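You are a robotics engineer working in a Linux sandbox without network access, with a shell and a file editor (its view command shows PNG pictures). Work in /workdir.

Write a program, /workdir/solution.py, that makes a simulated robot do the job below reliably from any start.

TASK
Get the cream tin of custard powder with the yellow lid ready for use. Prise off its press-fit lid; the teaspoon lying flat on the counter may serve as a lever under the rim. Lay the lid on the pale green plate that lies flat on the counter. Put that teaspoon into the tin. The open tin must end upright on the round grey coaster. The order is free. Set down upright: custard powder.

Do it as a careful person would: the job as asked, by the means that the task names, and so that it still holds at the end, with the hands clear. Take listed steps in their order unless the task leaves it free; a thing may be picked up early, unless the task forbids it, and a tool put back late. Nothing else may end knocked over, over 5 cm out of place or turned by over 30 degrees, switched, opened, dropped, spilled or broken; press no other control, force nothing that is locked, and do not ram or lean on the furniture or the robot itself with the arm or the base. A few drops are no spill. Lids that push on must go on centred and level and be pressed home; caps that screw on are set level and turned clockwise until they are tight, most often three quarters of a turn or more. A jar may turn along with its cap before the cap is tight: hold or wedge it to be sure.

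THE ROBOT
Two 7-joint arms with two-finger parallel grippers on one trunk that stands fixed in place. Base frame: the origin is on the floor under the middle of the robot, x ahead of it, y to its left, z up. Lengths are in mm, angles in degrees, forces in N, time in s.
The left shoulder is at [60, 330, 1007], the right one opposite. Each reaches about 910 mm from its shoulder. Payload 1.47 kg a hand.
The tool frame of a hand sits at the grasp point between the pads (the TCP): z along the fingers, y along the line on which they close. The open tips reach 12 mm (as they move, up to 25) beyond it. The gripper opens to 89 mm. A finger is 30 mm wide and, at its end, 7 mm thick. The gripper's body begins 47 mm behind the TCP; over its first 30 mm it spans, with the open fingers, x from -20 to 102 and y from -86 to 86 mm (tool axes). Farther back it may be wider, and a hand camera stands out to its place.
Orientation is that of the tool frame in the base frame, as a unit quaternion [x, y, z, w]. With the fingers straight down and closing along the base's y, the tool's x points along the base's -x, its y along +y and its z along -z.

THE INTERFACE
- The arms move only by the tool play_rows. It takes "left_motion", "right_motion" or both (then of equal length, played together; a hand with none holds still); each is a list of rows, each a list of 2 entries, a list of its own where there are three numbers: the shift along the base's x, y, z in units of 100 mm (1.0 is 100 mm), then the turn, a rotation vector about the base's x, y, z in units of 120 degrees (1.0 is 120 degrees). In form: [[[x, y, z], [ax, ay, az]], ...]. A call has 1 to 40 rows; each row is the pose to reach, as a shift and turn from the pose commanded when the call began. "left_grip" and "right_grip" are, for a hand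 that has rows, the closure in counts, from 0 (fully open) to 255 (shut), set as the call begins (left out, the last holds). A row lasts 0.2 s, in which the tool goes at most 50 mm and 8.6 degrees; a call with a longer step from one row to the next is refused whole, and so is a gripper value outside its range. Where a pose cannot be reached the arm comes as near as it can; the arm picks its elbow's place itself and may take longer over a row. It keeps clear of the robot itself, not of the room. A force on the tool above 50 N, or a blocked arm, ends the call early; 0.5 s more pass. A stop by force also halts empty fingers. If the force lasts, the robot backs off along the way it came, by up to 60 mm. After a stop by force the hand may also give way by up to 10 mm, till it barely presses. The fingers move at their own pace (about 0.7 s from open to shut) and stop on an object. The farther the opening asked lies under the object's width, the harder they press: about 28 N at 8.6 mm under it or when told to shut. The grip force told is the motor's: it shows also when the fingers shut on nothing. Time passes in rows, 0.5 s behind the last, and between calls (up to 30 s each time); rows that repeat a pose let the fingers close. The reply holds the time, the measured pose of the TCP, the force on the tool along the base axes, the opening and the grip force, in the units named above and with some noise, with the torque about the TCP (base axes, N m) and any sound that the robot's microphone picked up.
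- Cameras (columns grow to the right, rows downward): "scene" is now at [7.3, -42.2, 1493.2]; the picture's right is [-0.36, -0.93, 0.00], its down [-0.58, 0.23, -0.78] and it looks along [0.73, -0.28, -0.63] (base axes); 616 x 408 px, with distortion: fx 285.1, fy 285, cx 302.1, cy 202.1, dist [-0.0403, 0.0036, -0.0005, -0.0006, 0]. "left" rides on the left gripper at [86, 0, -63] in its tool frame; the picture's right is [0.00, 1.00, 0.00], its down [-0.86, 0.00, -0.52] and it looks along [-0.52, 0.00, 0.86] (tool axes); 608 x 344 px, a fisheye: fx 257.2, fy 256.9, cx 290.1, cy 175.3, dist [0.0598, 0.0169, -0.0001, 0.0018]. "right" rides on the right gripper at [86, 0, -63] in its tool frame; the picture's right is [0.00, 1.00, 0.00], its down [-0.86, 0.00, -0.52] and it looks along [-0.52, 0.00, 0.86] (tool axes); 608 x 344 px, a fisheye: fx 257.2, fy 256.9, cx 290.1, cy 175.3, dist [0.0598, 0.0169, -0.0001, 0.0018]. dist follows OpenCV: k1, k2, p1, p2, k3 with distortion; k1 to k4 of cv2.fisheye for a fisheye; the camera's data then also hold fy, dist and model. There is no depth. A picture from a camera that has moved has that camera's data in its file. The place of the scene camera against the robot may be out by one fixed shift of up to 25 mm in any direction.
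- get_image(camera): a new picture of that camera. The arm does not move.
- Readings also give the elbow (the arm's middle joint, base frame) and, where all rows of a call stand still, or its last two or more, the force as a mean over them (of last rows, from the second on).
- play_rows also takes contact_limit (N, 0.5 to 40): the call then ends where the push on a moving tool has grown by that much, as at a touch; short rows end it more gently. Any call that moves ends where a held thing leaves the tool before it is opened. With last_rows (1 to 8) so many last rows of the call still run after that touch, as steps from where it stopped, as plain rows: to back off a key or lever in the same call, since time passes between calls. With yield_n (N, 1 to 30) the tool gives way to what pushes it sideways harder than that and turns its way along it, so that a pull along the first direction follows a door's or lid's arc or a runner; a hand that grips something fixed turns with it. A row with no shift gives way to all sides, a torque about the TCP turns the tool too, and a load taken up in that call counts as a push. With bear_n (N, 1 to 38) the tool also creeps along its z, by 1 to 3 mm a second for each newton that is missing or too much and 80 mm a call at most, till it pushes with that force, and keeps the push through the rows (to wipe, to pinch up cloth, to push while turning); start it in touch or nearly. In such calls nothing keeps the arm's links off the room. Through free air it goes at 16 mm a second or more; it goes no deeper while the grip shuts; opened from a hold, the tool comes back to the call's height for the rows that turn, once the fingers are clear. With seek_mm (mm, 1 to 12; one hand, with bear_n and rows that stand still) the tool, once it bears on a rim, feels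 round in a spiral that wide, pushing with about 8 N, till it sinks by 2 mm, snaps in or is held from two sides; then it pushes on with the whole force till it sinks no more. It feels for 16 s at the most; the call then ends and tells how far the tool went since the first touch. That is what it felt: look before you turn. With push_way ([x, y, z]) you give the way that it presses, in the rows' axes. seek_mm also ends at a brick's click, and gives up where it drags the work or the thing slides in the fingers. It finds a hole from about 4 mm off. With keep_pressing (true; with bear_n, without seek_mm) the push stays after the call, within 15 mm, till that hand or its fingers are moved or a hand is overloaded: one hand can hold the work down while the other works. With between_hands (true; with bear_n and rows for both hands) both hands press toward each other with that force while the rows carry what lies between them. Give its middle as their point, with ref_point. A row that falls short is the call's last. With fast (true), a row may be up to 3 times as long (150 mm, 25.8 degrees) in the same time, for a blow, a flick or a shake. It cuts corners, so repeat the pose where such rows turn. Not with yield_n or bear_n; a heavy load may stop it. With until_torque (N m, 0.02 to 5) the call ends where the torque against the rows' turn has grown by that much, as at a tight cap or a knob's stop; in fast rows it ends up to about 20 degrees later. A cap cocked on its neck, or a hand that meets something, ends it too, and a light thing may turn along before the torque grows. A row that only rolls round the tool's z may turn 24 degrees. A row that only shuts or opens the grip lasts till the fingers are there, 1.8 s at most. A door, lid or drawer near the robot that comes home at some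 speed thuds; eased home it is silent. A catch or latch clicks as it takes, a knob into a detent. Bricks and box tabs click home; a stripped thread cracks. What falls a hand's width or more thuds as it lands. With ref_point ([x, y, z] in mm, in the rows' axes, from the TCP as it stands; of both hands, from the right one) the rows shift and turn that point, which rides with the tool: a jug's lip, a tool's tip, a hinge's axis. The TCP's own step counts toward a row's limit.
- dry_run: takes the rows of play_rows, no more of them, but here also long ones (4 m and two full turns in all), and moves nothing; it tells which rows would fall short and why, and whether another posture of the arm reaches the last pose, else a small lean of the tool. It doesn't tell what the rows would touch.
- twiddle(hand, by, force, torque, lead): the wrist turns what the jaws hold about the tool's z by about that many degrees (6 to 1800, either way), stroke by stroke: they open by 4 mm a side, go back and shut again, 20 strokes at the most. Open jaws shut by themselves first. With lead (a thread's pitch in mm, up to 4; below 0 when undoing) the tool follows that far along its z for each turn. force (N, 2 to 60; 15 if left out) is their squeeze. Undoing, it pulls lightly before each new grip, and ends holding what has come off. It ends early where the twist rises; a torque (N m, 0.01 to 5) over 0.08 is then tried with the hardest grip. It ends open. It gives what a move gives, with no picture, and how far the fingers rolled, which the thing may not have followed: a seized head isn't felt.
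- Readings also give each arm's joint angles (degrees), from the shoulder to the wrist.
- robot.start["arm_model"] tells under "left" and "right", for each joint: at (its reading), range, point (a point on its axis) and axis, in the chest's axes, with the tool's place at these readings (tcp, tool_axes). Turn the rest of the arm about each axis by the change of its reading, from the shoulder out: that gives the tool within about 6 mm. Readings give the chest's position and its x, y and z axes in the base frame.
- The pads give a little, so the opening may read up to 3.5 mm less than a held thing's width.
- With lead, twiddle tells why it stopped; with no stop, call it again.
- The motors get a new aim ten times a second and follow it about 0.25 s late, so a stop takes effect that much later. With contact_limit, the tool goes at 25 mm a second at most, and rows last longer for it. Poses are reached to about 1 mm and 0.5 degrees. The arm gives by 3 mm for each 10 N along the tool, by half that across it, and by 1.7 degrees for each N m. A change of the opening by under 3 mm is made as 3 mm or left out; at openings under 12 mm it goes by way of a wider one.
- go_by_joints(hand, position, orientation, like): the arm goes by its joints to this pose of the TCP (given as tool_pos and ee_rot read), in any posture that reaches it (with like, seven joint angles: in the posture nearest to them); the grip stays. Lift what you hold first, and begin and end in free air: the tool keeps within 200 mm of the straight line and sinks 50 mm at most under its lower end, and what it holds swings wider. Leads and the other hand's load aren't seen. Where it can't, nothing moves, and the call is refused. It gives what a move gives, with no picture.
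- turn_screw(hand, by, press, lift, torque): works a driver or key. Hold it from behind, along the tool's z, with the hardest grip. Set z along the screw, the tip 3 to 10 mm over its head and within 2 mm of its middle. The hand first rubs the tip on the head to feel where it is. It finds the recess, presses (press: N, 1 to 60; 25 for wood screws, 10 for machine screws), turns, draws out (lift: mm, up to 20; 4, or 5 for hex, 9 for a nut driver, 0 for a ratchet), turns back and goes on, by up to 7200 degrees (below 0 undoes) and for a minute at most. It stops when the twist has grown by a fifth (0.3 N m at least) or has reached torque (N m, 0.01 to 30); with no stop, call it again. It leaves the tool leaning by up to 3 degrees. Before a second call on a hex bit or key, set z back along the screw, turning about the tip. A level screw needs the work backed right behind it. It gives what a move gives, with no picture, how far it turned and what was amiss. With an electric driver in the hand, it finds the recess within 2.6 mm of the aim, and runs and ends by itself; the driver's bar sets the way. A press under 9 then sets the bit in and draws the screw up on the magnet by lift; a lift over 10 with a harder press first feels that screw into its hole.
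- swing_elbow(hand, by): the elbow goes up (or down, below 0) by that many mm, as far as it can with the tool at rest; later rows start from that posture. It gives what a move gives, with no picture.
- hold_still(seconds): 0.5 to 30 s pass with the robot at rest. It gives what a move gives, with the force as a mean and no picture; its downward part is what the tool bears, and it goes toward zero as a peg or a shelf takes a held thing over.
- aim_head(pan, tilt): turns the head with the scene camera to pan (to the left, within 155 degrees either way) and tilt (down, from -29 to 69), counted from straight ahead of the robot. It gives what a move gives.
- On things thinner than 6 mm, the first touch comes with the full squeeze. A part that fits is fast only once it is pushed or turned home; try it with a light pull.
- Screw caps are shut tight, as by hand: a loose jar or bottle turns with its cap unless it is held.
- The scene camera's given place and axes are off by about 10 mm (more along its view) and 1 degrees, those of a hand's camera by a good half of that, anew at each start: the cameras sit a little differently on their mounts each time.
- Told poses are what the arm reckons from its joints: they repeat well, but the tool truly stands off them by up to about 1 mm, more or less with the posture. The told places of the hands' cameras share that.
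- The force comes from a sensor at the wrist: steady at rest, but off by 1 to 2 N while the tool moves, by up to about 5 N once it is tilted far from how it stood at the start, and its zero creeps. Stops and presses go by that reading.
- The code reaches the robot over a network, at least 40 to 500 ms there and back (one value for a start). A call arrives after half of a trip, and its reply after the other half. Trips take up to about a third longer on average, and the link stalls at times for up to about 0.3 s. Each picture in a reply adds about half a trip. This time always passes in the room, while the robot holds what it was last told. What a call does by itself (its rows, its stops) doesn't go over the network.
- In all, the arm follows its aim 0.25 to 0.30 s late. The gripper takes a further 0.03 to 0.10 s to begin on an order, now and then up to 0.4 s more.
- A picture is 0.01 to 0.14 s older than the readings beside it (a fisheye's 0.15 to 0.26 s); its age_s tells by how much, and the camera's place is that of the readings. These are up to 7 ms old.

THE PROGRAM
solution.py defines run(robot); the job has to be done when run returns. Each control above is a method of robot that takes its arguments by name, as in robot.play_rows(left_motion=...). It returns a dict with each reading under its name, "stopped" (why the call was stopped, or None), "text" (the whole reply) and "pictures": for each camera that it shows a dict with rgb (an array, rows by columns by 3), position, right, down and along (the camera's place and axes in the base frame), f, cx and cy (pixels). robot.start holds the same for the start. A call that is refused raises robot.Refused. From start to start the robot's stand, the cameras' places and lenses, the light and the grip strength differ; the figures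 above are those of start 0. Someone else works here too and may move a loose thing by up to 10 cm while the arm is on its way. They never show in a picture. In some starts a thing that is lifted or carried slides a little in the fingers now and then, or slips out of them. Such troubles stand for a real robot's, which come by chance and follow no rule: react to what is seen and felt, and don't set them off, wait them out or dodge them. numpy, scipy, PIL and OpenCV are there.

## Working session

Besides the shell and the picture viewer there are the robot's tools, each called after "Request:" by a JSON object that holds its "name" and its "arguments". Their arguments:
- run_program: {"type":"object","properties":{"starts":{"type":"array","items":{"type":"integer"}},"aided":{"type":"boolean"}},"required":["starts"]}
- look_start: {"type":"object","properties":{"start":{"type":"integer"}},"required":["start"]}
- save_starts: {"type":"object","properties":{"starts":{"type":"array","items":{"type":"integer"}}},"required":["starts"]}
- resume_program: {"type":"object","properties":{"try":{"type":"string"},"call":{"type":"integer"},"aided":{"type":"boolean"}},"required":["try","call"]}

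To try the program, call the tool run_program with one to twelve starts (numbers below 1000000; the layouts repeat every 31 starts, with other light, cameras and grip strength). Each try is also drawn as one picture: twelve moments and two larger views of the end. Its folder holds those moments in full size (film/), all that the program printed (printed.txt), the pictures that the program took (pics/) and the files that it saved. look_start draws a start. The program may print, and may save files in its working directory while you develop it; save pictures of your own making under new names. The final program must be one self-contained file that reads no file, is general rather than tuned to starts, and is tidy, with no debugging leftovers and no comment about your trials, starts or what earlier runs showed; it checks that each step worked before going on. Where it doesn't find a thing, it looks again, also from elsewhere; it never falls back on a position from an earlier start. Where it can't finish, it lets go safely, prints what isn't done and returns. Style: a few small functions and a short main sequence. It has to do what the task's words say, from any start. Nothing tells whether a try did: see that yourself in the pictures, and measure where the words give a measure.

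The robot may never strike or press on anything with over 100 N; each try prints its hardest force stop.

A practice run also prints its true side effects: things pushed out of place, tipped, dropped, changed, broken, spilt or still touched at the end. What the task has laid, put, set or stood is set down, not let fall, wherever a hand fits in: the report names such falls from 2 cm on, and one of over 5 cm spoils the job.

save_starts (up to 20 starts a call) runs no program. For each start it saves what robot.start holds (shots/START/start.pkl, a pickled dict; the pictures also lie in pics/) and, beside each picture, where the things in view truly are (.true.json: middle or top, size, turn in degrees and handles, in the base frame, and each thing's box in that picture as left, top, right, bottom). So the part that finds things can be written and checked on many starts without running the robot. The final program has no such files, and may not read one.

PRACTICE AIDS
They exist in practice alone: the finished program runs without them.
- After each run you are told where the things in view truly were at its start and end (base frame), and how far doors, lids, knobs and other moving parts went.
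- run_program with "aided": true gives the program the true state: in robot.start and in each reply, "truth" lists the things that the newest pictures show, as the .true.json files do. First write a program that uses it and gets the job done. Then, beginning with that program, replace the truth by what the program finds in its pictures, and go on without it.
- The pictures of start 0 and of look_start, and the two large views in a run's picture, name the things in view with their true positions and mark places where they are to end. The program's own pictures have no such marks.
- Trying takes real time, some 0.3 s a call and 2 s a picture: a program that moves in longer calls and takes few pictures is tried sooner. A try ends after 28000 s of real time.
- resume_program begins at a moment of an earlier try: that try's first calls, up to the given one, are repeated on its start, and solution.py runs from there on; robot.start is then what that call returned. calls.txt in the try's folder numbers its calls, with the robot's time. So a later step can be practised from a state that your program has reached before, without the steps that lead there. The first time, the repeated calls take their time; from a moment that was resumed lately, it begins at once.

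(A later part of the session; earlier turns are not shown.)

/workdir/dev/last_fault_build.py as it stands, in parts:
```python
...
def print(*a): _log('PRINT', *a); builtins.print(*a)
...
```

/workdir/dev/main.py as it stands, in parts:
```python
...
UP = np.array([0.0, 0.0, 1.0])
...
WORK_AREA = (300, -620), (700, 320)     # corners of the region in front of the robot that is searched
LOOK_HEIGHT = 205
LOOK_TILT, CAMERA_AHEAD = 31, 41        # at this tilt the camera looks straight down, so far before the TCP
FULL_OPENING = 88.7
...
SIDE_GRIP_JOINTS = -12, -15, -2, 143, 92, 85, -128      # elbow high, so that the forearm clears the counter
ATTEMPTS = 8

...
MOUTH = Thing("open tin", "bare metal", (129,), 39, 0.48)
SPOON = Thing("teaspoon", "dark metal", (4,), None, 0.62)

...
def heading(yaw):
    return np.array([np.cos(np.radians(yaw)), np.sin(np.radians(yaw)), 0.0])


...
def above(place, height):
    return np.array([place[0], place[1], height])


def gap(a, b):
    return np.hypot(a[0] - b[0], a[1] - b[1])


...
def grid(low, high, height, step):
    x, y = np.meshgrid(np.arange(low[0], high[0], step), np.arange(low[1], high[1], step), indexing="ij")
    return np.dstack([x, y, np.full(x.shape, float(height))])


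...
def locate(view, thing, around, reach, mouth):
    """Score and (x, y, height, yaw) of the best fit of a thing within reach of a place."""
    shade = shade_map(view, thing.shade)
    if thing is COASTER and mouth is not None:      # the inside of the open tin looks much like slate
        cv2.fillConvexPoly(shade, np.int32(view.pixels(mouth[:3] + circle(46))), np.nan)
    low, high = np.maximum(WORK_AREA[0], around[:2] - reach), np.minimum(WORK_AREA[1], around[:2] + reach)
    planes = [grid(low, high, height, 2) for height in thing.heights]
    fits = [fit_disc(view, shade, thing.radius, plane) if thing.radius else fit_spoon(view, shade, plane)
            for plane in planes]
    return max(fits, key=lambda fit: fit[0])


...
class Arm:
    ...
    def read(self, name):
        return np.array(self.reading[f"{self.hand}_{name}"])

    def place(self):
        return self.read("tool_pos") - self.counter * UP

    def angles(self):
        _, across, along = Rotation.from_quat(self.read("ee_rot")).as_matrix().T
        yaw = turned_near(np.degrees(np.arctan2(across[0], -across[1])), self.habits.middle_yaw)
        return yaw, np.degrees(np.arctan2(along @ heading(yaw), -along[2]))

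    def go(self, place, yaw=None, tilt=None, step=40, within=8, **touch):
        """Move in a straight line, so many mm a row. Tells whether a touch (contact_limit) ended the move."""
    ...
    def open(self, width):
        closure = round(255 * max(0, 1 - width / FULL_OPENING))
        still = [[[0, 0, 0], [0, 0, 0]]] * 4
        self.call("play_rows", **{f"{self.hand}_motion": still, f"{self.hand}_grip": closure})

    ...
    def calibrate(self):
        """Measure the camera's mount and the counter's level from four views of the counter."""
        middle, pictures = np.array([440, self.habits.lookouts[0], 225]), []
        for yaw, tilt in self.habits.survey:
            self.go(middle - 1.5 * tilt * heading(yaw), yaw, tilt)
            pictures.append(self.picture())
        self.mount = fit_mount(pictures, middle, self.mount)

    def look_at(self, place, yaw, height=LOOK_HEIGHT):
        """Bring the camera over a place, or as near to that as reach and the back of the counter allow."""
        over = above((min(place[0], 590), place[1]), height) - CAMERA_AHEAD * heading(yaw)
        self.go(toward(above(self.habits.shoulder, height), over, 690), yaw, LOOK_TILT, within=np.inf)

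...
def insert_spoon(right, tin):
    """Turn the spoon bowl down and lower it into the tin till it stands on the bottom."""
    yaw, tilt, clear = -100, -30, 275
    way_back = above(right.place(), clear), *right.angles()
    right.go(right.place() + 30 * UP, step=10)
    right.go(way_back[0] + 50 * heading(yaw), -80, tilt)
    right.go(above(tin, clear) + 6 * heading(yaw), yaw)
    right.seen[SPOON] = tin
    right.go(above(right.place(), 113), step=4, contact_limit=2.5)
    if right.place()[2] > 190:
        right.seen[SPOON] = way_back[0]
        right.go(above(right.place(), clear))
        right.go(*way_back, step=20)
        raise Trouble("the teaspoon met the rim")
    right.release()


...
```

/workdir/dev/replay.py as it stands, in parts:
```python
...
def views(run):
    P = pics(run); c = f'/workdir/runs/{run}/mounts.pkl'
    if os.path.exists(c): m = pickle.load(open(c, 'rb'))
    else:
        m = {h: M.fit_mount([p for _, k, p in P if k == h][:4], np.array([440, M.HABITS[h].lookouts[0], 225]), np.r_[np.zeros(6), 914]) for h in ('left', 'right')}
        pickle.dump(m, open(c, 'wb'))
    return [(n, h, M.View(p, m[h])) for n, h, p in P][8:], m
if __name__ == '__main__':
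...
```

View /workdir/dev/f.png

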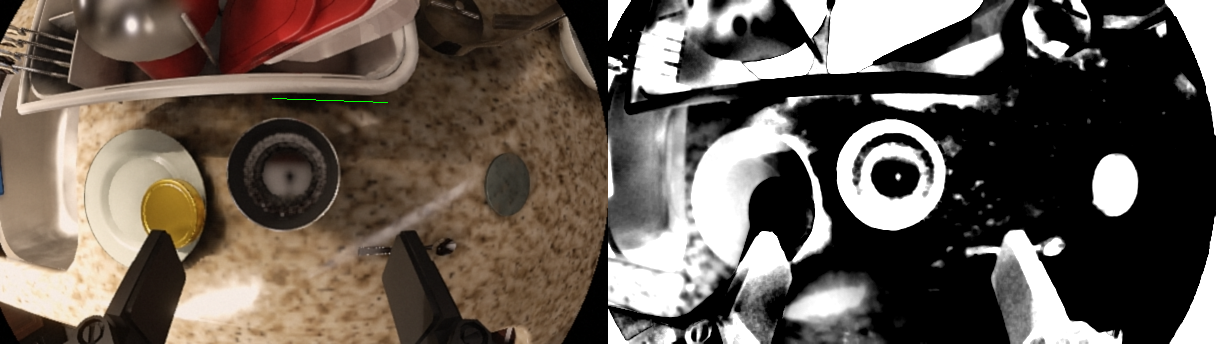

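```bash
cd /workdir && python3 - <<'EOF'
p='dev/main.py'
s=open(p).read()
def rep(a,b):
    global s
    assert s.count(a)==1,a
    s=s.replace(a,b)
rep('''        """Measure the camera's mount and the counter's level from four views of the counter."""
        middle, pictures = np.array([440, self.habits.lookouts[0], 225]), []
        for yaw, tilt in self.habits.survey:
            self.go(middle - 1.5 * tilt * heading(yaw), yaw, tilt)
''','''        """Measure the camera's mount from turned views of the counter, and its level from shifted ones."""
        middle, pictures = np.array([440, self.habits.lookouts[0], 225]), []
        turned = [(0, yaw, tilt) for yaw, tilt in self.habits.survey]
        shifted = [(aside, self.habits.look_yaws[0], LOOK_TILT) for aside in (-120, 120)]
        for aside, yaw, tilt in turned + shifted:
            self.go(middle + (0, aside, 0) - 1.5 * tilt * heading(yaw), yaw, tilt)
''')
rep('''(4,), None, 0.62)''','''(4,), None, 0.52)''')
rep('''    planes = [grid(low, high, height, 2) for height in thing.heights]
''','''    if thing is SPOON:                              # so does a spoon like the shadows at the back of the counter
        high[0] = min(high[0], BACK_OF_COUNTER + 15)
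    planes = [grid(low, high, height, 2) for height in thing.heights]
'''.replace("so does a spoon like the shadows at the back of the counter","narrow shadows under the things at the back look like a spoon"))
rep('''LOOK_HEIGHT = 205
''','''BACK_OF_COUNTER = 590                   # tall things may stand beyond this x
LOOK_HEIGHT = 205
''')
rep('''min(place[0], 590)''','''min(place[0], BACK_OF_COUNTER)''')
rep('''ATTEMPTS = 8''','''ATTEMPTS = 10''')
rep('''    way_back = above(right.place(), clear), *right.angles()
    right.go(right.place() + 30 * UP, step=10)
    right.go(way_back[0] + 50 * heading(yaw), -80, tilt)
''','''    way_back = above(right.place(), clear), *right.angles()
    room_ahead = np.clip(gap(right.place(), tin) - 170, 0, 50)
    right.go(right.place() + 30 * UP, step=10)
    right.go(way_back[0] + room_ahead * heading(yaw), -80, tilt)
''')
open(p,'w').write(s)
EOF
awk 'length>120' dev/main.py; cp dev/main.py solution.py; python3 -c "import solution"; sed -i 's/if k == h\]\[:4\]/if k == h][:6]/; s/for n, h, p in P\]\[8:\]/for n, h, p in P][12:]/' dev/replay.py; diff dev/main_v2.py dev/main.py
```

```text
17a18
> BACK_OF_COUNTER = 590                   # tall things may stand beyond this x
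23c24
< ATTEMPTS = 8
---
> ATTEMPTS = 10
40c41
< SPOON = Thing("teaspoon", "dark metal", (4,), None, 0.62)
---
> SPOON = Thing("teaspoon", "dark metal", (4,), None, 0.52)
250a252,253
>     if thing is SPOON:                              # narrow shadows under the things at the back look like a spoon
>         high[0] = min(high[0], BACK_OF_COUNTER + 15)
373c376
<         """Measure the camera's mount and the counter's level from four views of the counter."""
---
>         """Measure the camera's mount from turned views of the counter, and its level from shifted ones."""
375,376c378,381
<         for yaw, tilt in self.habits.survey:
<             self.go(middle - 1.5 * tilt * heading(yaw), yaw, tilt)
---
>         turned = [(0, yaw, tilt) for yaw, tilt in self.habits.survey]
>         shifted = [(aside, self.habits.look_yaws[0], LOOK_TILT) for aside in (-120, 120)]
>         for aside, yaw, tilt in turned + shifted:
>             self.go(middle + (0, aside, 0) - 1.5 * tilt * heading(yaw), yaw, tilt)
382c387
<         over = above((min(place[0], 590), place[1]), height) - CAMERA_AHEAD * heading(yaw)
---
>         over = above((min(place[0], BACK_OF_COUNTER), place[1]), height) - CAMERA_AHEAD * heading(yaw)
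558a564
>     room_ahead = np.clip(gap(right.place(), tin) - 170, 0, 50)
560c566
<     right.go(way_back[0] + 50 * heading(yaw), -80, tilt)
---
>     right.go(way_back[0] + room_ahead * heading(yaw), -80, tilt)
```

Request:
{"name": "run_program", "arguments": {"starts": [218,221,224,3101,3103,3105,9304,9306,9313,46510,46512,46520]}}

```text
start 218: the program ran to its end; ended at 292 s after 174 calls; force stops 0; side effects: none; picture: runs/022_start218/film.png
truly, at the start (base frame, mm): custard powder tin middle [550.0, -100.0, 978.0], turned -90.0 degrees; lid middle [550.0, -100.0, 1035.0], turned -90.0 degrees; side plate middle [550.0, 100.0, 924.0], turned -90.0 degrees; slate coaster middle [580.0, -400.0, 918.0], turned -90.0 degrees; teaspoon middle [500.0, -240.0, 918.0], turned -90.0 degrees; dessert spoon middle [698.0, 166.0, 1008.0], turned 92.0 degrees; dessert spoon middle [713.0, 166.0, 1008.0], turned 93.0 degrees; dessert spoon middle [727.0, 166.0, 1008.0], turned 93.0 degrees; dessert spoon middle [741.0, 166.0, 1008.0], turned 94.0 degrees; small steel bowl middle [772.0, 42.0, 1039.0], turned -67.0 degrees; red beaker middle [736.0, 49.0, 968.0], turned -92.0 degrees
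truly, at the end (base frame, mm): custard powder tin middle [580.0, -400.0, 984.0], turned -120.0 degrees; lid middle [551.0, 99.0, 929.0], turned -89.0 degrees; side plate middle [550.0, 100.0, 924.0], turned -90.0 degrees; slate coaster middle [580.0, -400.0, 918.0], turned -90.0 degrees; teaspoon middle [582.0, -393.0, 987.0], turned -97.0 degrees; dessert spoon middle [698.0, 166.0, 1008.0], turned 93.0 degrees; dessert spoon middle [713.0, 166.0, 1008.0], turned 93.0 degrees; blue sponge middle [600.0, 513.0, 889.0]; dessert spoon middle [727.0, 166.0, 1008.0], turned 93.0 degrees; dessert spoon middle [741.0, 166.0, 1008.0], turned 94.0 degrees; blender lid middle [810.0, -305.0, 1159.0], turned -98.0 degrees; blender jug middle [806.0, -332.0, 1030.0], turned -98.0 degrees
truly, parts that move: blender beater turns from 0 (shut) to 360 (open) degrees: 0 at the start, 0 to 0 on the way, 0 at the end
Done.

start 221: the program ran to its end; ended at 467 s after 230 calls; force stops 0; side effects: none; picture: runs/022_start221/film.png
truly, at the start (base frame, mm): custard powder tin middle [550.0, -100.0, 978.0], turned -90.0 degrees; lid middle [550.0, -100.0, 1035.0], turned -90.0 degrees; side plate middle [550.0, 100.0, 924.0], turned -90.0 degrees; slate coaster middle [580.0, -400.0, 918.0], turned -90.0 degrees; teaspoon middle [500.0, -240.0, 918.0], turned -90.0 degrees; dessert spoon middle [698.0, 166.0, 1008.0], turned 92.0 degrees
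truly, at the end (base frame, mm): custard powder tin middle [580.0, -399.0, 984.0], turned -113.0 degrees; lid middle [554.0, 103.0, 929.0], turned -87.0 degrees; side plate middle [550.0, 100.0, 924.0], turned -90.0 degrees; slate coaster middle [580.0, -400.0, 918.0], turned -90.0 degrees; teaspoon middle [582.0, -391.0, 987.0], turned -96.0 degrees; dessert spoon middle [698.0, 166.0, 1008.0], turned 92.0 degrees; dessert spoon middle [713.0, 166.0, 1008.0], turned 93.0 degrees; blue sponge middle [600.0, 513.0, 889.0]; dessert spoon middle [727.0, 166.0, 1008.0], turned 93.0 degrees; dessert spoon middle [741.0, 166.0, 1008.0], turned 94.0 degrees; blender lid middle [810.0, -305.0, 1159.0], turned -98.0 degrees; blender jug middle [806.0, -332.0, 1030.0], turned -98.0 degrees
truly, parts that move: blender beater turns from 0 (shut) to 360 (open) degrees: 0 at the start, 0 to 0 on the way, 0 at the end; counter soap pump slides from 0 (shut) to 13 (open) mm: -0 at the start, -0 to -0 on the way, -0 at the end
tin_on_coaster: the tin has slid down in the fingers
tin_on_coaster: the tin has slid down in the fingers
Done.

start 224: the program ran to its end; ended at 288 s after 173 calls; force stops 0; side effects: none; picture: runs/022_start224/film.png
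truly, at the start (base frame, mm): custard powder tin middle [550.0, -100.0, 978.0], turned -90.0 degrees; lid middle [550.0, -100.0, 1035.0], turned -90.0 degrees; side plate middle [550.0, 100.0, 924.0], turned -90.0 degrees; slate coaster middle [580.0, -400.0, 918.0], turned -90.0 degrees; teaspoon middle [500.0, -240.0, 918.0], turned -90.0 degrees; dessert spoon middle [698.0, 166.0, 1008.0], turned 92.0 degrees; dessert spoon middle [713.0, 166.0, 1008.0], turned 93.0 degrees; dessert spoon middle [727.0, 166.0, 1008.0], turned 93.0 degrees
truly, at the end (base frame, mm): custard powder tin middle [578.0, -401.0, 984.0], turned -120.0 degrees; lid middle [550.0, 99.0, 929.0], turned -90.0 degrees; side plate middle [550.0, 100.0, 924.0], turned -90.0 degrees; slate coaster middle [580.0, -400.0, 918.0], turned -90.0 degrees; teaspoon middle [578.0, -393.0, 987.0], turned -95.0 degrees; dishwasher start button middle [352.0, -320.0, 853.0], slid to -0.0 (shut 0.0, open 3.0); dessert spoon middle [698.0, 166.0, 1008.0], turned 92.0 degrees; dessert spoon middle [713.0, 166.0, 1008.0], turned 93.0 degrees; blue sponge middle [600.0, 513.0, 889.0]; dessert spoon middle [727.0, 166.0, 1008.0], turned 93.0 degrees; dessert spoon middle [741.0, 166.0, 1008.0], turned 94.0 degrees; blender lid middle [810.0, -305.0, 1159.0], turned -98.0 degrees; blender jug middle [806.0, -332.0, 1030.0], turned -98.0 degrees
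truly, parts that move: dishwasher start button slides from 0 (shut) to 3 (open) mm: -0 at the start, -0 to -0 on the way, -0 at the end; blender beater turns from 0 (shut) to 360 (open) degrees: 0 at the start, 0 to 0 on the way, 0 at the end
Done.

start 3101: the program ran to its end; ended at 264 s after 173 calls; force stops 0; side effects: none; picture: runs/022_start3101/film.png
truly, at the start (base frame, mm): custard powder tin middle [550.0, -100.0, 978.0], turned -90.0 degrees; lid middle [550.0, -100.0, 1035.0], turned -90.0 degrees; side plate middle [550.0, 100.0, 924.0], turned -90.0 degrees; slate coaster middle [580.0, -400.0, 918.0], turned -90.0 degrees; teaspoon middle [500.0, -240.0, 918.0], turned -90.0 degrees; dessert spoon middle [698.0, 166.0, 1008.0], turned 92.0 degrees
truly, at the end (base frame, mm): custard powder tin middle [581.0, -401.0, 984.0], turned -119.0 degrees; lid middle [548.0, 98.0, 929.0], turned -89.0 degrees; side plate middle [550.0, 100.0, 924.0], turned -90.0 degrees; slate coaster middle [580.0, -400.0, 918.0], turned -90.0 degrees; teaspoon middle [583.0, -394.0, 987.0], turned -104.0 degrees; dessert spoon middle [698.0, 166.0, 1008.0], turned 92.0 degrees; dessert spoon middle [713.0, 166.0, 1008.0], turned 93.0 degrees; blue sponge middle [600.0, 513.0, 889.0]; dessert spoon middle [727.0, 166.0, 1008.0], turned 93.0 degrees; dessert spoon middle [741.0, 166.0, 1008.0], turned 94.0 degrees; blender lid middle [810.0, -305.0, 1159.0], turned -98.0 degrees; blender jug middle [806.0, -332.0, 1030.0], turned -98.0 degrees
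truly, parts that move: blender beater turns from 0 (shut) to 360 (open) degrees: 0 at the start, 0 to 0 on the way, 0 at the end; counter soap pump slides from 0 (shut) to 13 (open) mm: -0 at the start, -0 to -0 on the way, -0 at the end
Done.

start 3103: the program ran to its end; ended at 343 s after 211 calls; force stops 0; side effects: none; picture: runs/022_start3103/film.png
truly, at the start (base frame, mm): custard powder tin middle [500.0, -100.0, 978.0], turned -90.0 degrees; lid middle [500.0, -100.0, 1035.0], turned -90.0 degrees; side plate middle [500.0, 100.0, 924.0], turned -90.0 degrees; slate coaster middle [530.0, -400.0, 918.0], turned -90.0 degrees; teaspoon middle [450.0, -240.0, 918.0], turned -90.0 degrees; dessert spoon middle [648.0, 166.0, 1008.0], turned 92.0 degrees; dessert spoon middle [663.0, 166.0, 1008.0], turned 93.0 degrees; dessert spoon middle [677.0, 166.0, 1008.0], turned 93.0 degrees; small steel bowl middle [722.0, 42.0, 1039.0], turned -67.0 degrees; dessert spoon middle [691.0, 166.0, 1008.0], turned 94.0 degrees; red beaker middle [686.0, 49.0, 968.0], turned -92.0 degrees; red box lid middle [705.0, -60.0, 991.0], turned -90.0 degrees; long red box lid middle [710.0, -84.0, 1005.0], turned -90.0 degrees; cream plate middle [789.0, 52.0, 1036.0], turned -90.0 degrees; frosted food box middle [710.0, -128.0, 1005.0], turned -90.0 degrees; white dish rack middle [750.0, 0.0, 978.0], turned -90.0 degrees
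truly, at the end (base frame, mm): custard powder tin middle [528.0, -399.0, 984.0], turned -123.0 degrees; lid middle [500.0, 98.0, 929.0], turned -90.0 degrees; side plate middle [500.0, 100.0, 924.0], turned -90.0 degrees; slate coaster middle [530.0, -400.0, 918.0], turned -90.0 degrees; teaspoon middle [530.0, -391.0, 987.0], turned -97.0 degrees; dessert spoon middle [648.0, 166.0, 1008.0], turned 92.0 degrees; dessert spoon middle [663.0, 166.0, 1008.0], turned 93.0 degrees; dessert spoon middle [677.0, 166.0, 1008.0], turned 93.0 degrees; dessert spoon middle [691.0, 166.0, 1008.0], turned 94.0 degrees; blue sponge middle [550.0, 513.0, 889.0]; blender lid middle [760.0, -305.0, 1159.0], turned -98.0 degrees; blender jug middle [756.0, -332.0, 1030.0], turned -98.0 degrees; blender beater middle [760.0, -305.0, 951.0], turned to 0.0 degrees (shut 0.0, open 360.0); frosted food box middle [710.0, -128.0, 1005.0], turned -90.0 degrees; red beaker middle [686.0, 49.0, 968.0], turned -92.0 degrees; red pillar candle middle [715.0, -405.0, 1460.0], turned -90.0 degrees
truly, parts that move: blender beater turns from 0 (shut) to 360 (open) degrees: 0 at the start, 0 to 0 on the way, 0 at the end
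spoon_in_tin: the right hand does not hold what it should
spoon_in_tin: the teaspoon is not seen where it was
Done.

start 3105: the program ran to its end; ended at 298 s after 173 calls; force stops 0; side effects: none; picture: runs/022_start3105/film.png
truly, at the start (base frame, mm): custard powder tin middle [500.0, -50.0, 978.0], turned -90.0 degrees; lid middle [500.0, -50.0, 1035.0], turned -90.0 degrees; side plate middle [500.0, 150.0, 924.0], turned -90.0 degrees; slate coaster middle [530.0, -350.0, 918.0], turned -90.0 degrees; teaspoon middle [450.0, -190.0, 918.0], turned -90.0 degrees; dessert spoon middle [648.0, 216.0, 1008.0], turned 92.0 degrees; dessert spoon middle [663.0, 216.0, 1008.0], turned 93.0 degrees; dessert spoon middle [677.0, 216.0, 1008.0], turned 93.0 degrees; dessert spoon middle [691.0, 216.0, 1008.0], turned 94.0 degrees; small steel bowl middle [722.0, 92.0, 1039.0], turned -67.0 degrees; red beaker middle [686.0, 99.0, 968.0], turned -92.0 degrees; red box lid middle [705.0, -10.0, 991.0], turned -90.0 degrees; long red box lid middle [710.0, -34.0, 1005.0], turned -90.0 degrees
truly, at the end (base frame, mm): custard powder tin middle [531.0, -349.0, 984.0], turned -120.0 degrees; lid middle [501.0, 149.0, 929.0], turned -94.0 degrees; side plate middle [500.0, 150.0, 924.0], turned -90.0 degrees; slate coaster middle [530.0, -350.0, 918.0], turned -90.0 degrees; teaspoon middle [532.0, -339.0, 989.0], turned -95.0 degrees; dessert spoon middle [648.0, 216.0, 1008.0], turned 92.0 degrees; dessert spoon middle [663.0, 216.0, 1008.0], turned 93.0 degrees; dessert spoon middle [677.0, 216.0, 1008.0], turned 93.0 degrees; dishwasher start button middle [302.0, -270.0, 853.0], slid to -0.0 (shut 0.0, open 3.0); dessert spoon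 middle [691.0, 216.0, 1008.0], turned 94.0 degrees; blue sponge middle [550.0, 563.0, 889.0]; blender lid middle [760.0, -255.0, 1159.0], turned -98.0 degrees; blender jug middle [756.0, -282.0, 1030.0], turned -98.0 degrees; red beaker middle [686.0, 99.0, 968.0], turned -92.0 degrees; small steel bowl middle [722.0, 92.0, 1039.0], turned -67.0 degrees; blender beater middle [760.0, -255.0, 951.0], turned to 0.0 degrees (shut 0.0, open 360.0)
truly, parts that move: dishwasher start button slides from 0 (shut) to 3 (open) mm: -0 at the start, -0 to -0 on the way, -0 at the end; blender beater turns from 0 (shut) to 360 (open) degrees: 0 at the start, 0 to 0 on the way, 0 at the end
Done.

start 9304: the program ran to its end; ended at 320 s after 174 calls; force stops 0; side effects: none; picture: runs/022_start9304/film.png
truly, at the start (base frame, mm): custard powder tin middle [550.0, -100.0, 978.0], turned -90.0 degrees; lid middle [550.0, -100.0, 1035.0], turned -90.0 degrees; side plate middle [550.0, 100.0, 924.0], turned -90.0 degrees; slate coaster middle [580.0, -400.0, 918.0], turned -90.0 degrees; teaspoon middle [500.0, -240.0, 918.0], turned -90.0 degrees
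truly, at the end (base frame, mm): custard powder tin middle [581.0, -398.0, 984.0], turned -118.0 degrees; lid middle [551.0, 98.0, 929.0], turned -89.0 degrees; side plate middle [550.0, 100.0, 924.0], turned -90.0 degrees; slate coaster middle [580.0, -400.0, 918.0], turned -90.0 degrees; teaspoon middle [582.0, -391.0, 987.0], turned -99.0 degrees; dishwasher start button middle [352.0, -320.0, 853.0], slid to -0.0 (shut 0.0, open 3.0); dishwasher power button middle [352.0, -280.0, 853.0], slid to -0.0 (shut 0.0, open 3.0); dessert spoon middle [699.0, 166.0, 1008.0], turned 93.0 degrees; dessert spoon middle [713.0, 166.0, 1008.0], turned 94.0 degrees; blue sponge middle [600.0, 513.0, 889.0]; dessert spoon middle [728.0, 166.0, 1008.0], turned 94.0 degrees; dessert spoon middle [742.0, 166.0, 1008.0], turned 95.0 degrees; blender lid middle [810.0, -305.0, 1159.0], turned -98.0 degrees; blender jug middle [806.0, -332.0, 1030.0], turned -98.0 degrees
truly, parts that move: dishwasher start button slides from 0 (shut) to 3 (open) mm: -0 at the start, -0 to -0 on the way, -0 at the end; dishwasher power button slides from 0 (shut) to 3 (open) mm: -0 at the start, -0 to -0 on the way, -0 at the end; blender beater turns from 0 (shut) to 360 (open) degrees: 0 at the start, 0 to 0 on the way, 0 at the end
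Done.

start 9306: the program ran to its end; ended at 309 s after 213 calls; force stops 0; side effects: none; picture: runs/022_start9306/film.png
truly, at the start (base frame, mm): custard powder tin middle [500.0, -100.0, 978.0], turned -90.0 degrees; lid middle [500.0, -100.0, 1035.0], turned -90.0 degrees; side plate middle [500.0, 100.0, 924.0], turned -90.0 degrees; slate coaster middle [530.0, -400.0, 918.0], turned -90.0 degrees; teaspoon middle [450.0, -240.0, 918.0], turned -90.0 degrees; dessert spoon middle [648.0, 166.0, 1008.0], turned 92.0 degrees; dishwasher power button middle [302.0, -280.0, 853.0], slid to -0.0 (shut 0.0, open 3.0); dessert spoon middle [663.0, 166.0, 1008.0], turned 93.0 degrees; dishwasher start button middle [302.0, -320.0, 853.0], slid to -0.0 (shut 0.0, open 3.0); dessert spoon middle [677.0, 166.0, 1008.0], turned 93.0 degrees; dessert spoon middle [691.0, 166.0, 1008.0], turned 94.0 degrees; small steel bowl middle [722.0, 42.0, 1039.0], turned -67.0 degrees
truly, at the end (base frame, mm): custard powder tin middle [533.0, -399.0, 984.0], turned -124.0 degrees; lid middle [501.0, 101.0, 929.0], turned -85.0 degrees; side plate middle [500.0, 100.0, 924.0], turned -90.0 degrees; slate coaster middle [530.0, -400.0, 918.0], turned -90.0 degrees; teaspoon middle [535.0, -392.0, 987.0], turned -101.0 degrees; dessert spoon middle [648.0, 166.0, 1008.0], turned 92.0 degrees; dishwasher start button middle [302.0, -320.0, 853.0], slid to -0.0 (shut 0.0, open 3.0); dishwasher power button middle [302.0, -280.0, 853.0], slid to -0.0 (shut 0.0, open 3.0); dessert spoon middle [663.0, 166.0, 1008.0], turned 93.0 degrees; dessert spoon middle [677.0, 166.0, 1008.0], turned 93.0 degrees; dessert spoon middle [691.0, 166.0, 1008.0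], turned 94.0 degrees; blue sponge middle [550.0, 513.0, 889.0]; blender lid middle [760.0, -305.0, 1159.0], turned -98.0 degrees; blender jug middle [756.0, -332.0, 1030.0], turned -98.0 degrees; blender beater middle [760.0, -305.0, 951.0], turned to 0.0 degrees (shut 0.0, open 360.0); frosted food box middle [710.0, -128.0, 1005.0], turned -90.0 degrees
truly, parts that move: dishwasher power button slides from 0 (shut) to 3 (open) mm: -0 at the start, -0 to -0 on the way, -0 at the end; dishwasher start button slides from 0 (shut) to 3 (open) mm: -0 at the start, -0 to -0 on the way, -0 at the end; blender beater turns from 0 (shut) to 360 (open) degrees: 0 at the start, 0 to 0 on the way, 0 at the end
lid_off_tin: the left hand does not hold what it should
lid_off_tin: it found no way there; nothing moved
Done.

start 9313: the program ran to its end; ended at 292 s after 194 calls; force stops 0; side effects: none; picture: runs/022_start9313/film.png
truly, at the start (base frame, mm): custard powder tin middle [500.0, -50.0, 978.0], turned -90.0 degrees; lid middle [500.0, -50.0, 1035.0], turned -90.0 degrees; side plate middle [500.0, 150.0, 924.0], turned -90.0 degrees; slate coaster middle [530.0, -350.0, 918.0], turned -90.0 degrees; teaspoon middle [450.0, -190.0, 918.0], turned -90.0 degrees; dessert spoon middle [648.0, 216.0, 1008.0], turned 92.0 degrees; dessert spoon middle [663.0, 216.0, 1008.0], turned 93.0 degrees; dessert spoon middle [677.0, 216.0, 1008.0], turned 93.0 degrees; dessert spoon middle [691.0, 216.0, 1008.0], turned 94.0 degrees; small steel bowl middle [722.0, 92.0, 1039.0], turned -67.0 degrees; red beaker middle [686.0, 99.0, 968.0], turned -92.0 degrees; red box lid middle [705.0, -10.0, 991.0], turned -90.0 degrees; long red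 box lid middle [710.0, -34.0, 1005.0], turned -90.0 degrees
truly, at the end (base frame, mm): custard powder tin middle [529.0, -348.0, 984.0], turned -121.0 degrees; lid middle [501.0, 149.0, 929.0], turned -90.0 degrees; side plate middle [500.0, 150.0, 924.0], turned -90.0 degrees; slate coaster middle [530.0, -350.0, 918.0], turned -90.0 degrees; teaspoon middle [531.0, -339.0, 987.0], turned -99.0 degrees; dessert spoon middle [648.0, 216.0, 1008.0], turned 92.0 degrees; dessert spoon middle [663.0, 216.0, 1008.0], turned 93.0 degrees; dessert spoon middle [677.0, 216.0, 1008.0], turned 93.0 degrees; dishwasher start button middle [302.0, -270.0, 853.0], slid to -0.0 (shut 0.0, open 3.0); dessert spoon middle [691.0, 216.0, 1008.0], turned 94.0 degrees; dishwasher power button middle [302.0, -230.0, 853.0], slid to -0.0 (shut 0.0, open 3.0); blue sponge middle [550.0, 563.0, 889.0]; blender lid middle [760.0, -255.0, 1159.0], turned -98.0 degrees; blender jug middle [756.0, -282.0, 1030.0], turned -98.0 degrees; red beaker middle [686.0, 99.0, 968.0], turned -92.0 degrees; small steel bowl middle [722.0, 92.0, 1039.0], turned -67.0 degrees
truly, parts that move: dishwasher start button slides from 0 (shut) to 3 (open) mm: -0 at the start, -0 to -0 on the way, -0 at the end; dishwasher power button slides from 0 (shut) to 3 (open) mm: -0 at the start, -0 to -0 on the way, -0 at the end; blender beater turns from 0 (shut) to 360 (open) degrees: 0 at the start, 0 to 0 on the way, 0 at the end
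spoon_in_tin: the right hand does not hold what it should
Done.

start 46510: the program ran to its end; ended at 329 s after 174 calls; force stops 0; side effects: none; picture: runs/022_start46510/film.png
truly, at the start (base frame, mm): custard powder tin middle [550.0, -100.0, 978.0], turned -90.0 degrees; lid middle [550.0, -100.0, 1035.0], turned -90.0 degrees; side plate middle [550.0, 100.0, 924.0], turned -90.0 degrees; slate coaster middle [580.0, -400.0, 918.0], turned -90.0 degrees; teaspoon middle [500.0, -240.0, 918.0], turned -90.0 degrees; dessert spoon middle [698.0, 166.0, 1008.0], turned 92.0 degrees; dessert spoon middle [712.0, 166.0, 1008.0], turned 93.0 degrees; dessert spoon middle [727.0, 166.0, 1008.0], turned 93.0 degrees; small steel bowl middle [772.0, 42.0, 1039.0], turned -67.0 degrees; dessert spoon middle [741.0, 166.0, 1008.0], turned 94.0 degrees; red beaker middle [736.0, 49.0, 968.0], turned -92.0 degrees; red box lid middle [755.0, -60.0, 991.0], turned -90.0 degrees; long red box lid middle [760.0, -84.0, 1005.0], turned -90.0 degrees; frosted food box middle [760.0, -128.0, 1005.0], turned -90.0 degrees; cream plate middle [839.0, 52.0, 1036.0], turned -90.0 degrees; white dish rack middle [800.0, 0.0, 978.0], turned -90.0 degrees
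truly, at the end (base frame, mm): custard powder tin middle [578.0, -402.0, 984.0], turned -120.0 degrees; lid middle [550.0, 99.0, 929.0], turned -89.0 degrees; side plate middle [550.0, 100.0, 924.0], turned -90.0 degrees; slate coaster middle [580.0, -400.0, 918.0], turned -90.0 degrees; teaspoon middle [578.0, -396.0, 987.0], turned -90.0 degrees; dishwasher start button middle [353.0, -320.0, 853.0], slid to -0.0 (shut 0.0, open 3.0); dishwasher power button middle [353.0, -280.0, 853.0], slid to -0.0 (shut 0.0, open 3.0); dessert spoon middle [698.0, 166.0, 1008.0], turned 92.0 degrees; dessert spoon middle [713.0, 166.0, 1008.0], turned 93.0 degrees; blue sponge middle [600.0, 513.0, 889.0]; dessert spoon middle [727.0, 166.0, 1008.0], turned 93.0 degrees; dessert spoon middle [741.0, 166.0, 1008.0], turned 94.0 degrees; blender lid middle [810.0, -305.0, 1159.0], turned -98.0 degrees; blender jug middle [806.0, -332.0, 1030.0], turned -98.0 degrees
truly, parts that move: dishwasher start button slides from 0 (shut) to 3 (open) mm: -0 at the start, -0 to -0 on the way, -0 at the end; dishwasher power button slides from 0 (shut) to 3 (open) mm: -0 at the start, -0 to -0 on the way, -0 at the end; blender beater turns from 0 (shut) to 360 (open) degrees: 0 at the start, 0 to 0 on the way, 0 at the end
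Done.

start 46512: the program ran to its end; ended at 342 s after 174 calls; force stops 0; side effects: none; picture: runs/022_start46512/film.png
truly, at the start (base frame, mm): custard powder tin middle [550.0, -100.0, 978.0], turned -90.0 degrees; lid middle [550.0, -100.0, 1035.0], turned -90.0 degrees; side plate middle [550.0, 100.0, 924.0], turned -90.0 degrees; slate coaster middle [580.0, -400.0, 918.0], turned -90.0 degrees; teaspoon middle [500.0, -240.0, 918.0], turned -90.0 degrees; dessert spoon middle [698.0, 166.0, 1008.0], turned 92.0 degrees; dessert spoon middle [712.0, 166.0, 1008.0], turned 93.0 degrees; dessert spoon middle [727.0, 166.0, 1008.0], turned 93.0 degrees; small steel bowl middle [772.0, 42.0, 1039.0], turned -67.0 degrees; dessert spoon middle [741.0, 166.0, 1008.0], turned 94.0 degrees; red beaker middle [736.0, 49.0, 968.0], turned -92.0 degrees; red box lid middle [755.0, -60.0, 991.0], turned -90.0 degrees; long red box lid middle [760.0, -84.0, 1005.0], turned -90.0 degrees; frosted food box middle [760.0, -128.0, 1005.0], turned -90.0 degrees; cream plate middle [839.0, 52.0, 1036.0], turned -90.0 degrees; dishwasher power button middle [353.0, -280.0, 853.0], slid to -0.0 (shut 0.0, open 3.0)
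truly, at the end (base frame, mm): custard powder tin middle [581.0, -400.0, 984.0], turned -120.0 degrees; lid middle [550.0, 99.0, 929.0], turned -90.0 degrees; side plate middle [550.0, 100.0, 924.0], turned -90.0 degrees; slate coaster middle [580.0, -400.0, 918.0], turned -90.0 degrees; teaspoon middle [584.0, -388.0, 989.0], turned -99.0 degrees; dishwasher start button middle [353.0, -320.0, 853.0], slid to -0.0 (shut 0.0, open 3.0); dishwasher power button middle [353.0, -280.0, 853.0], slid to -0.0 (shut 0.0, open 3.0); dessert spoon middle [698.0, 166.0, 1008.0], turned 92.0 degrees; dessert spoon middle [712.0, 166.0, 1008.0], turned 93.0 degrees; blue sponge middle [600.0, 513.0, 889.0]; dessert spoon middle [727.0, 166.0, 1008.0], turned 93.0 degrees; dessert spoon middle [741.0, 166.0, 1008.0], turned 94.0 degrees; blender lid middle [810.0, -305.0, 1159.0], turned -98.0 degrees; blender jug middle [806.0, -332.0, 1030.0], turned -98.0 degrees
truly, parts that move: dishwasher power button slides from 0 (shut) to 3 (open) mm: -0 at the start, -0 to -0 on the way, -0 at the end; dishwasher start button slides from 0 (shut) to 3 (open) mm: -0 at the start, -0 to -0 on the way, -0 at the end; blender beater turns from 0 (shut) to 360 (open) degrees: 0 at the start, 0 to 0 on the way, 0 at the end
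Done.

start 46520: the program ran to its end; ended at 312 s after 174 calls; force stops 0; side effects: none; picture: runs/022_start46520/film.png
truly, at the start (base frame, mm): custard powder tin middle [500.0, -50.0, 978.0], turned -90.0 degrees; lid middle [500.0, -50.0, 1035.0], turned -90.0 degrees; side plate middle [500.0, 150.0, 924.0], turned -90.0 degrees; slate coaster middle [530.0, -350.0, 918.0], turned -90.0 degrees; teaspoon middle [450.0, -190.0, 918.0], turned -90.0 degrees; dessert spoon middle [648.0, 216.0, 1008.0], turned 92.0 degrees; dessert spoon middle [663.0, 216.0, 1008.0], turned 93.0 degrees; small steel bowl middle [722.0, 92.0, 1039.0], turned -67.0 degrees; dessert spoon middle [677.0, 216.0, 1008.0], turned 93.0 degrees; red beaker middle [686.0, 99.0, 968.0], turned -92.0 degrees; dessert spoon middle [691.0, 216.0, 1008.0], turned 94.0 degrees; long red box lid middle [710.0, -34.0, 1005.0], turned -90.0 degrees; red box lid middle [705.0, -10.0, 991.0], turned -90.0 degrees; frosted food box middle [710.0, -78.0, 1005.0], turned -90.0 degrees
truly, at the end (base frame, mm): custard powder tin middle [533.0, -348.0, 984.0], turned -128.0 degrees; lid middle [501.0, 150.0, 929.0], turned -94.0 degrees; side plate middle [500.0, 150.0, 924.0], turned -90.0 degrees; slate coaster middle [530.0, -350.0, 918.0], turned -90.0 degrees; teaspoon middle [535.0, -336.0, 989.0], turned -102.0 degrees; dessert spoon middle [648.0, 216.0, 1008.0], turned 92.0 degrees; dessert spoon middle [663.0, 216.0, 1008.0], turned 93.0 degrees; dessert spoon middle [677.0, 216.0, 1008.0], turned 93.0 degrees; dessert spoon middle [691.0, 216.0, 1008.0], turned 94.0 degrees; blue sponge middle [550.0, 563.0, 889.0]; blender lid middle [760.0, -255.0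, 1159.0], turned -98.0 degrees; blender jug middle [756.0, -282.0, 1030.0], turned -98.0 degrees; red beaker middle [686.0, 99.0, 968.0], turned -92.0 degrees; small steel bowl middle [722.0, 92.0, 1039.0], turned -67.0 degrees; blender beater middle [760.0, -255.0, 951.0], turned to 0.0 degrees (shut 0.0, open 360.0); red pillar candle middle [715.0, -355.0, 1460.0], turned -90.0 degrees
truly, parts that move: blender beater turns from 0 (shut) to 360 (open) degrees: 0 at the start, 0 to 0 on the way, 0 at the end
Done.
```

```bash
cd /workdir && python3 - <<'EOF'
import cv2,glob,numpy as np
tiles=[]
for d in sorted(glob.glob('runs/022_*')):
    im=cv2.imread(sorted(glob.glob(d+'/film/*.png'))[-1])
    print(d,im.shape,end='; ')
    t=cv2.resize(im[130:330,180:560],None,fx=1.1,fy=1.1)
    cv2.putText(t,d[14:],(4,16),0,0.55,(0,255,255),2); tiles.append(t)
cv2.imwrite('dev/ends.png',np.vstack([np.hstack(tiles[i:i+3]) for i in range(0,12,3)]))
EOF
echo; export OMP_NUM_THREADS=1; R=($(ls runs | grep ^022)); (for r in ${R[@]:0:6}; do echo $r $(python3 dev/replay.py $r 0); done) & (for r in ${R[@]:6:6}; do echo $r $(python3 dev/replay.py $r 0); done); wait
```

```text
runs/022_start218 (400, 640, 3); runs/022_start221 (400, 640, 3); runs/022_start224 (400, 640, 3); runs/022_start3101 (400, 640, 3); runs/022_start3103 (400, 640, 3); runs/022_start3105 (400, 640, 3); runs/022_start46510 (400, 640, 3); runs/022_start46512 (400, 640, 3); runs/022_start46520 (400, 640, 3); runs/022_start9304 (400, 640, 3); runs/022_start9306 (400, 640, 3); runs/022_start9313 (400, 640, 3); 
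022_start46510 {'left': [-4.7, 0.4, -2.7, 0.0, 0.3, -0.2, 915.4], 'right': [2.4, -8.7, 5.6, -0.1, 0.3, 0.7, 915.6]}
022_start218 {'left': [-1.8, -1.8, 2.7, 0.1, -0.2, -0.2, 916.9], 'right': [-2.9, -3.5, 4.6, 0.4, 0.4, -0.1, 915.0]}
022_start46512 {'left': [0.6, 0.2, -1.2, -0.6, 0.1, 0.0, 915.3], 'right': [-4.0, -0.6, -0.9, 0.0, 0.5, 0.2, 916.0]}
022_start221 {'left': [-0.8, 6.5, -3.0, 0.0, -0.4, -0.3, 915.3], 'right': [-0.1, 2.2, -13.6, 0.1, -0.3, 0.1, 915.8]}
022_start46520 {'left': [0.1, 0.6, -5.5, 0.4, 0.1, -0.8, 916.4], 'right': [2.4, -3.1, -1.9, -0.6, -0.1, 0.4, 915.5]}
022_start224 {'left': [-3.8, -0.0, 2.8, 0.2, 0.2, 0.8, 915.4], 'right': [-1.6, 0.9, -9.3, 0.1, 0.8, -0.2, 915.4]}
022_start9304 {'left': [-5.8, 5.1, 6.9, 0.0, -0.2, -0.2, 915.1], 'right': [-0.1, 5.3, 2.4, -0.2, -0.1, 0.4, 915.8]}
022_start3101 {'left': [2.6, 0.1, 11.2, -0.4, -0.2, 0.1, 916.2], 'right': [-2.5, -3.5, -2.8, 0.2, -0.2, -0.3, 916.1]}
022_start9306 {'left': [-2.2, 0.3, 1.9, -0.0, -0.8, -0.0, 914.8], 'right': [1.8, 0.9, -2.3, 0.4, 0.4, -0.0, 916.1]}
022_start3103 {'left': [0.1, 3.4, 6.4, 0.1, 0.4, 0.4, 916.3], 'right': [0.2, -3.5, -7.0, 0.0, -0.6, 0.4, 915.9]}
022_start9313 {'left': [3.0, 6.3, 4.5, 0.5, -0.2, 0.6, 915.4], 'right': [5.5, 0.6, -3.0, 0.0, 0.2, 0.1, 916.5]}
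022_start3105 {'left': [2.5, 1.1, -10.3, -0.5, -0.4, 0.3, 915.8], 'right': [6.5, -8.2, 6.5, 0.1, -0.0, -0.7, 915.0]}
```

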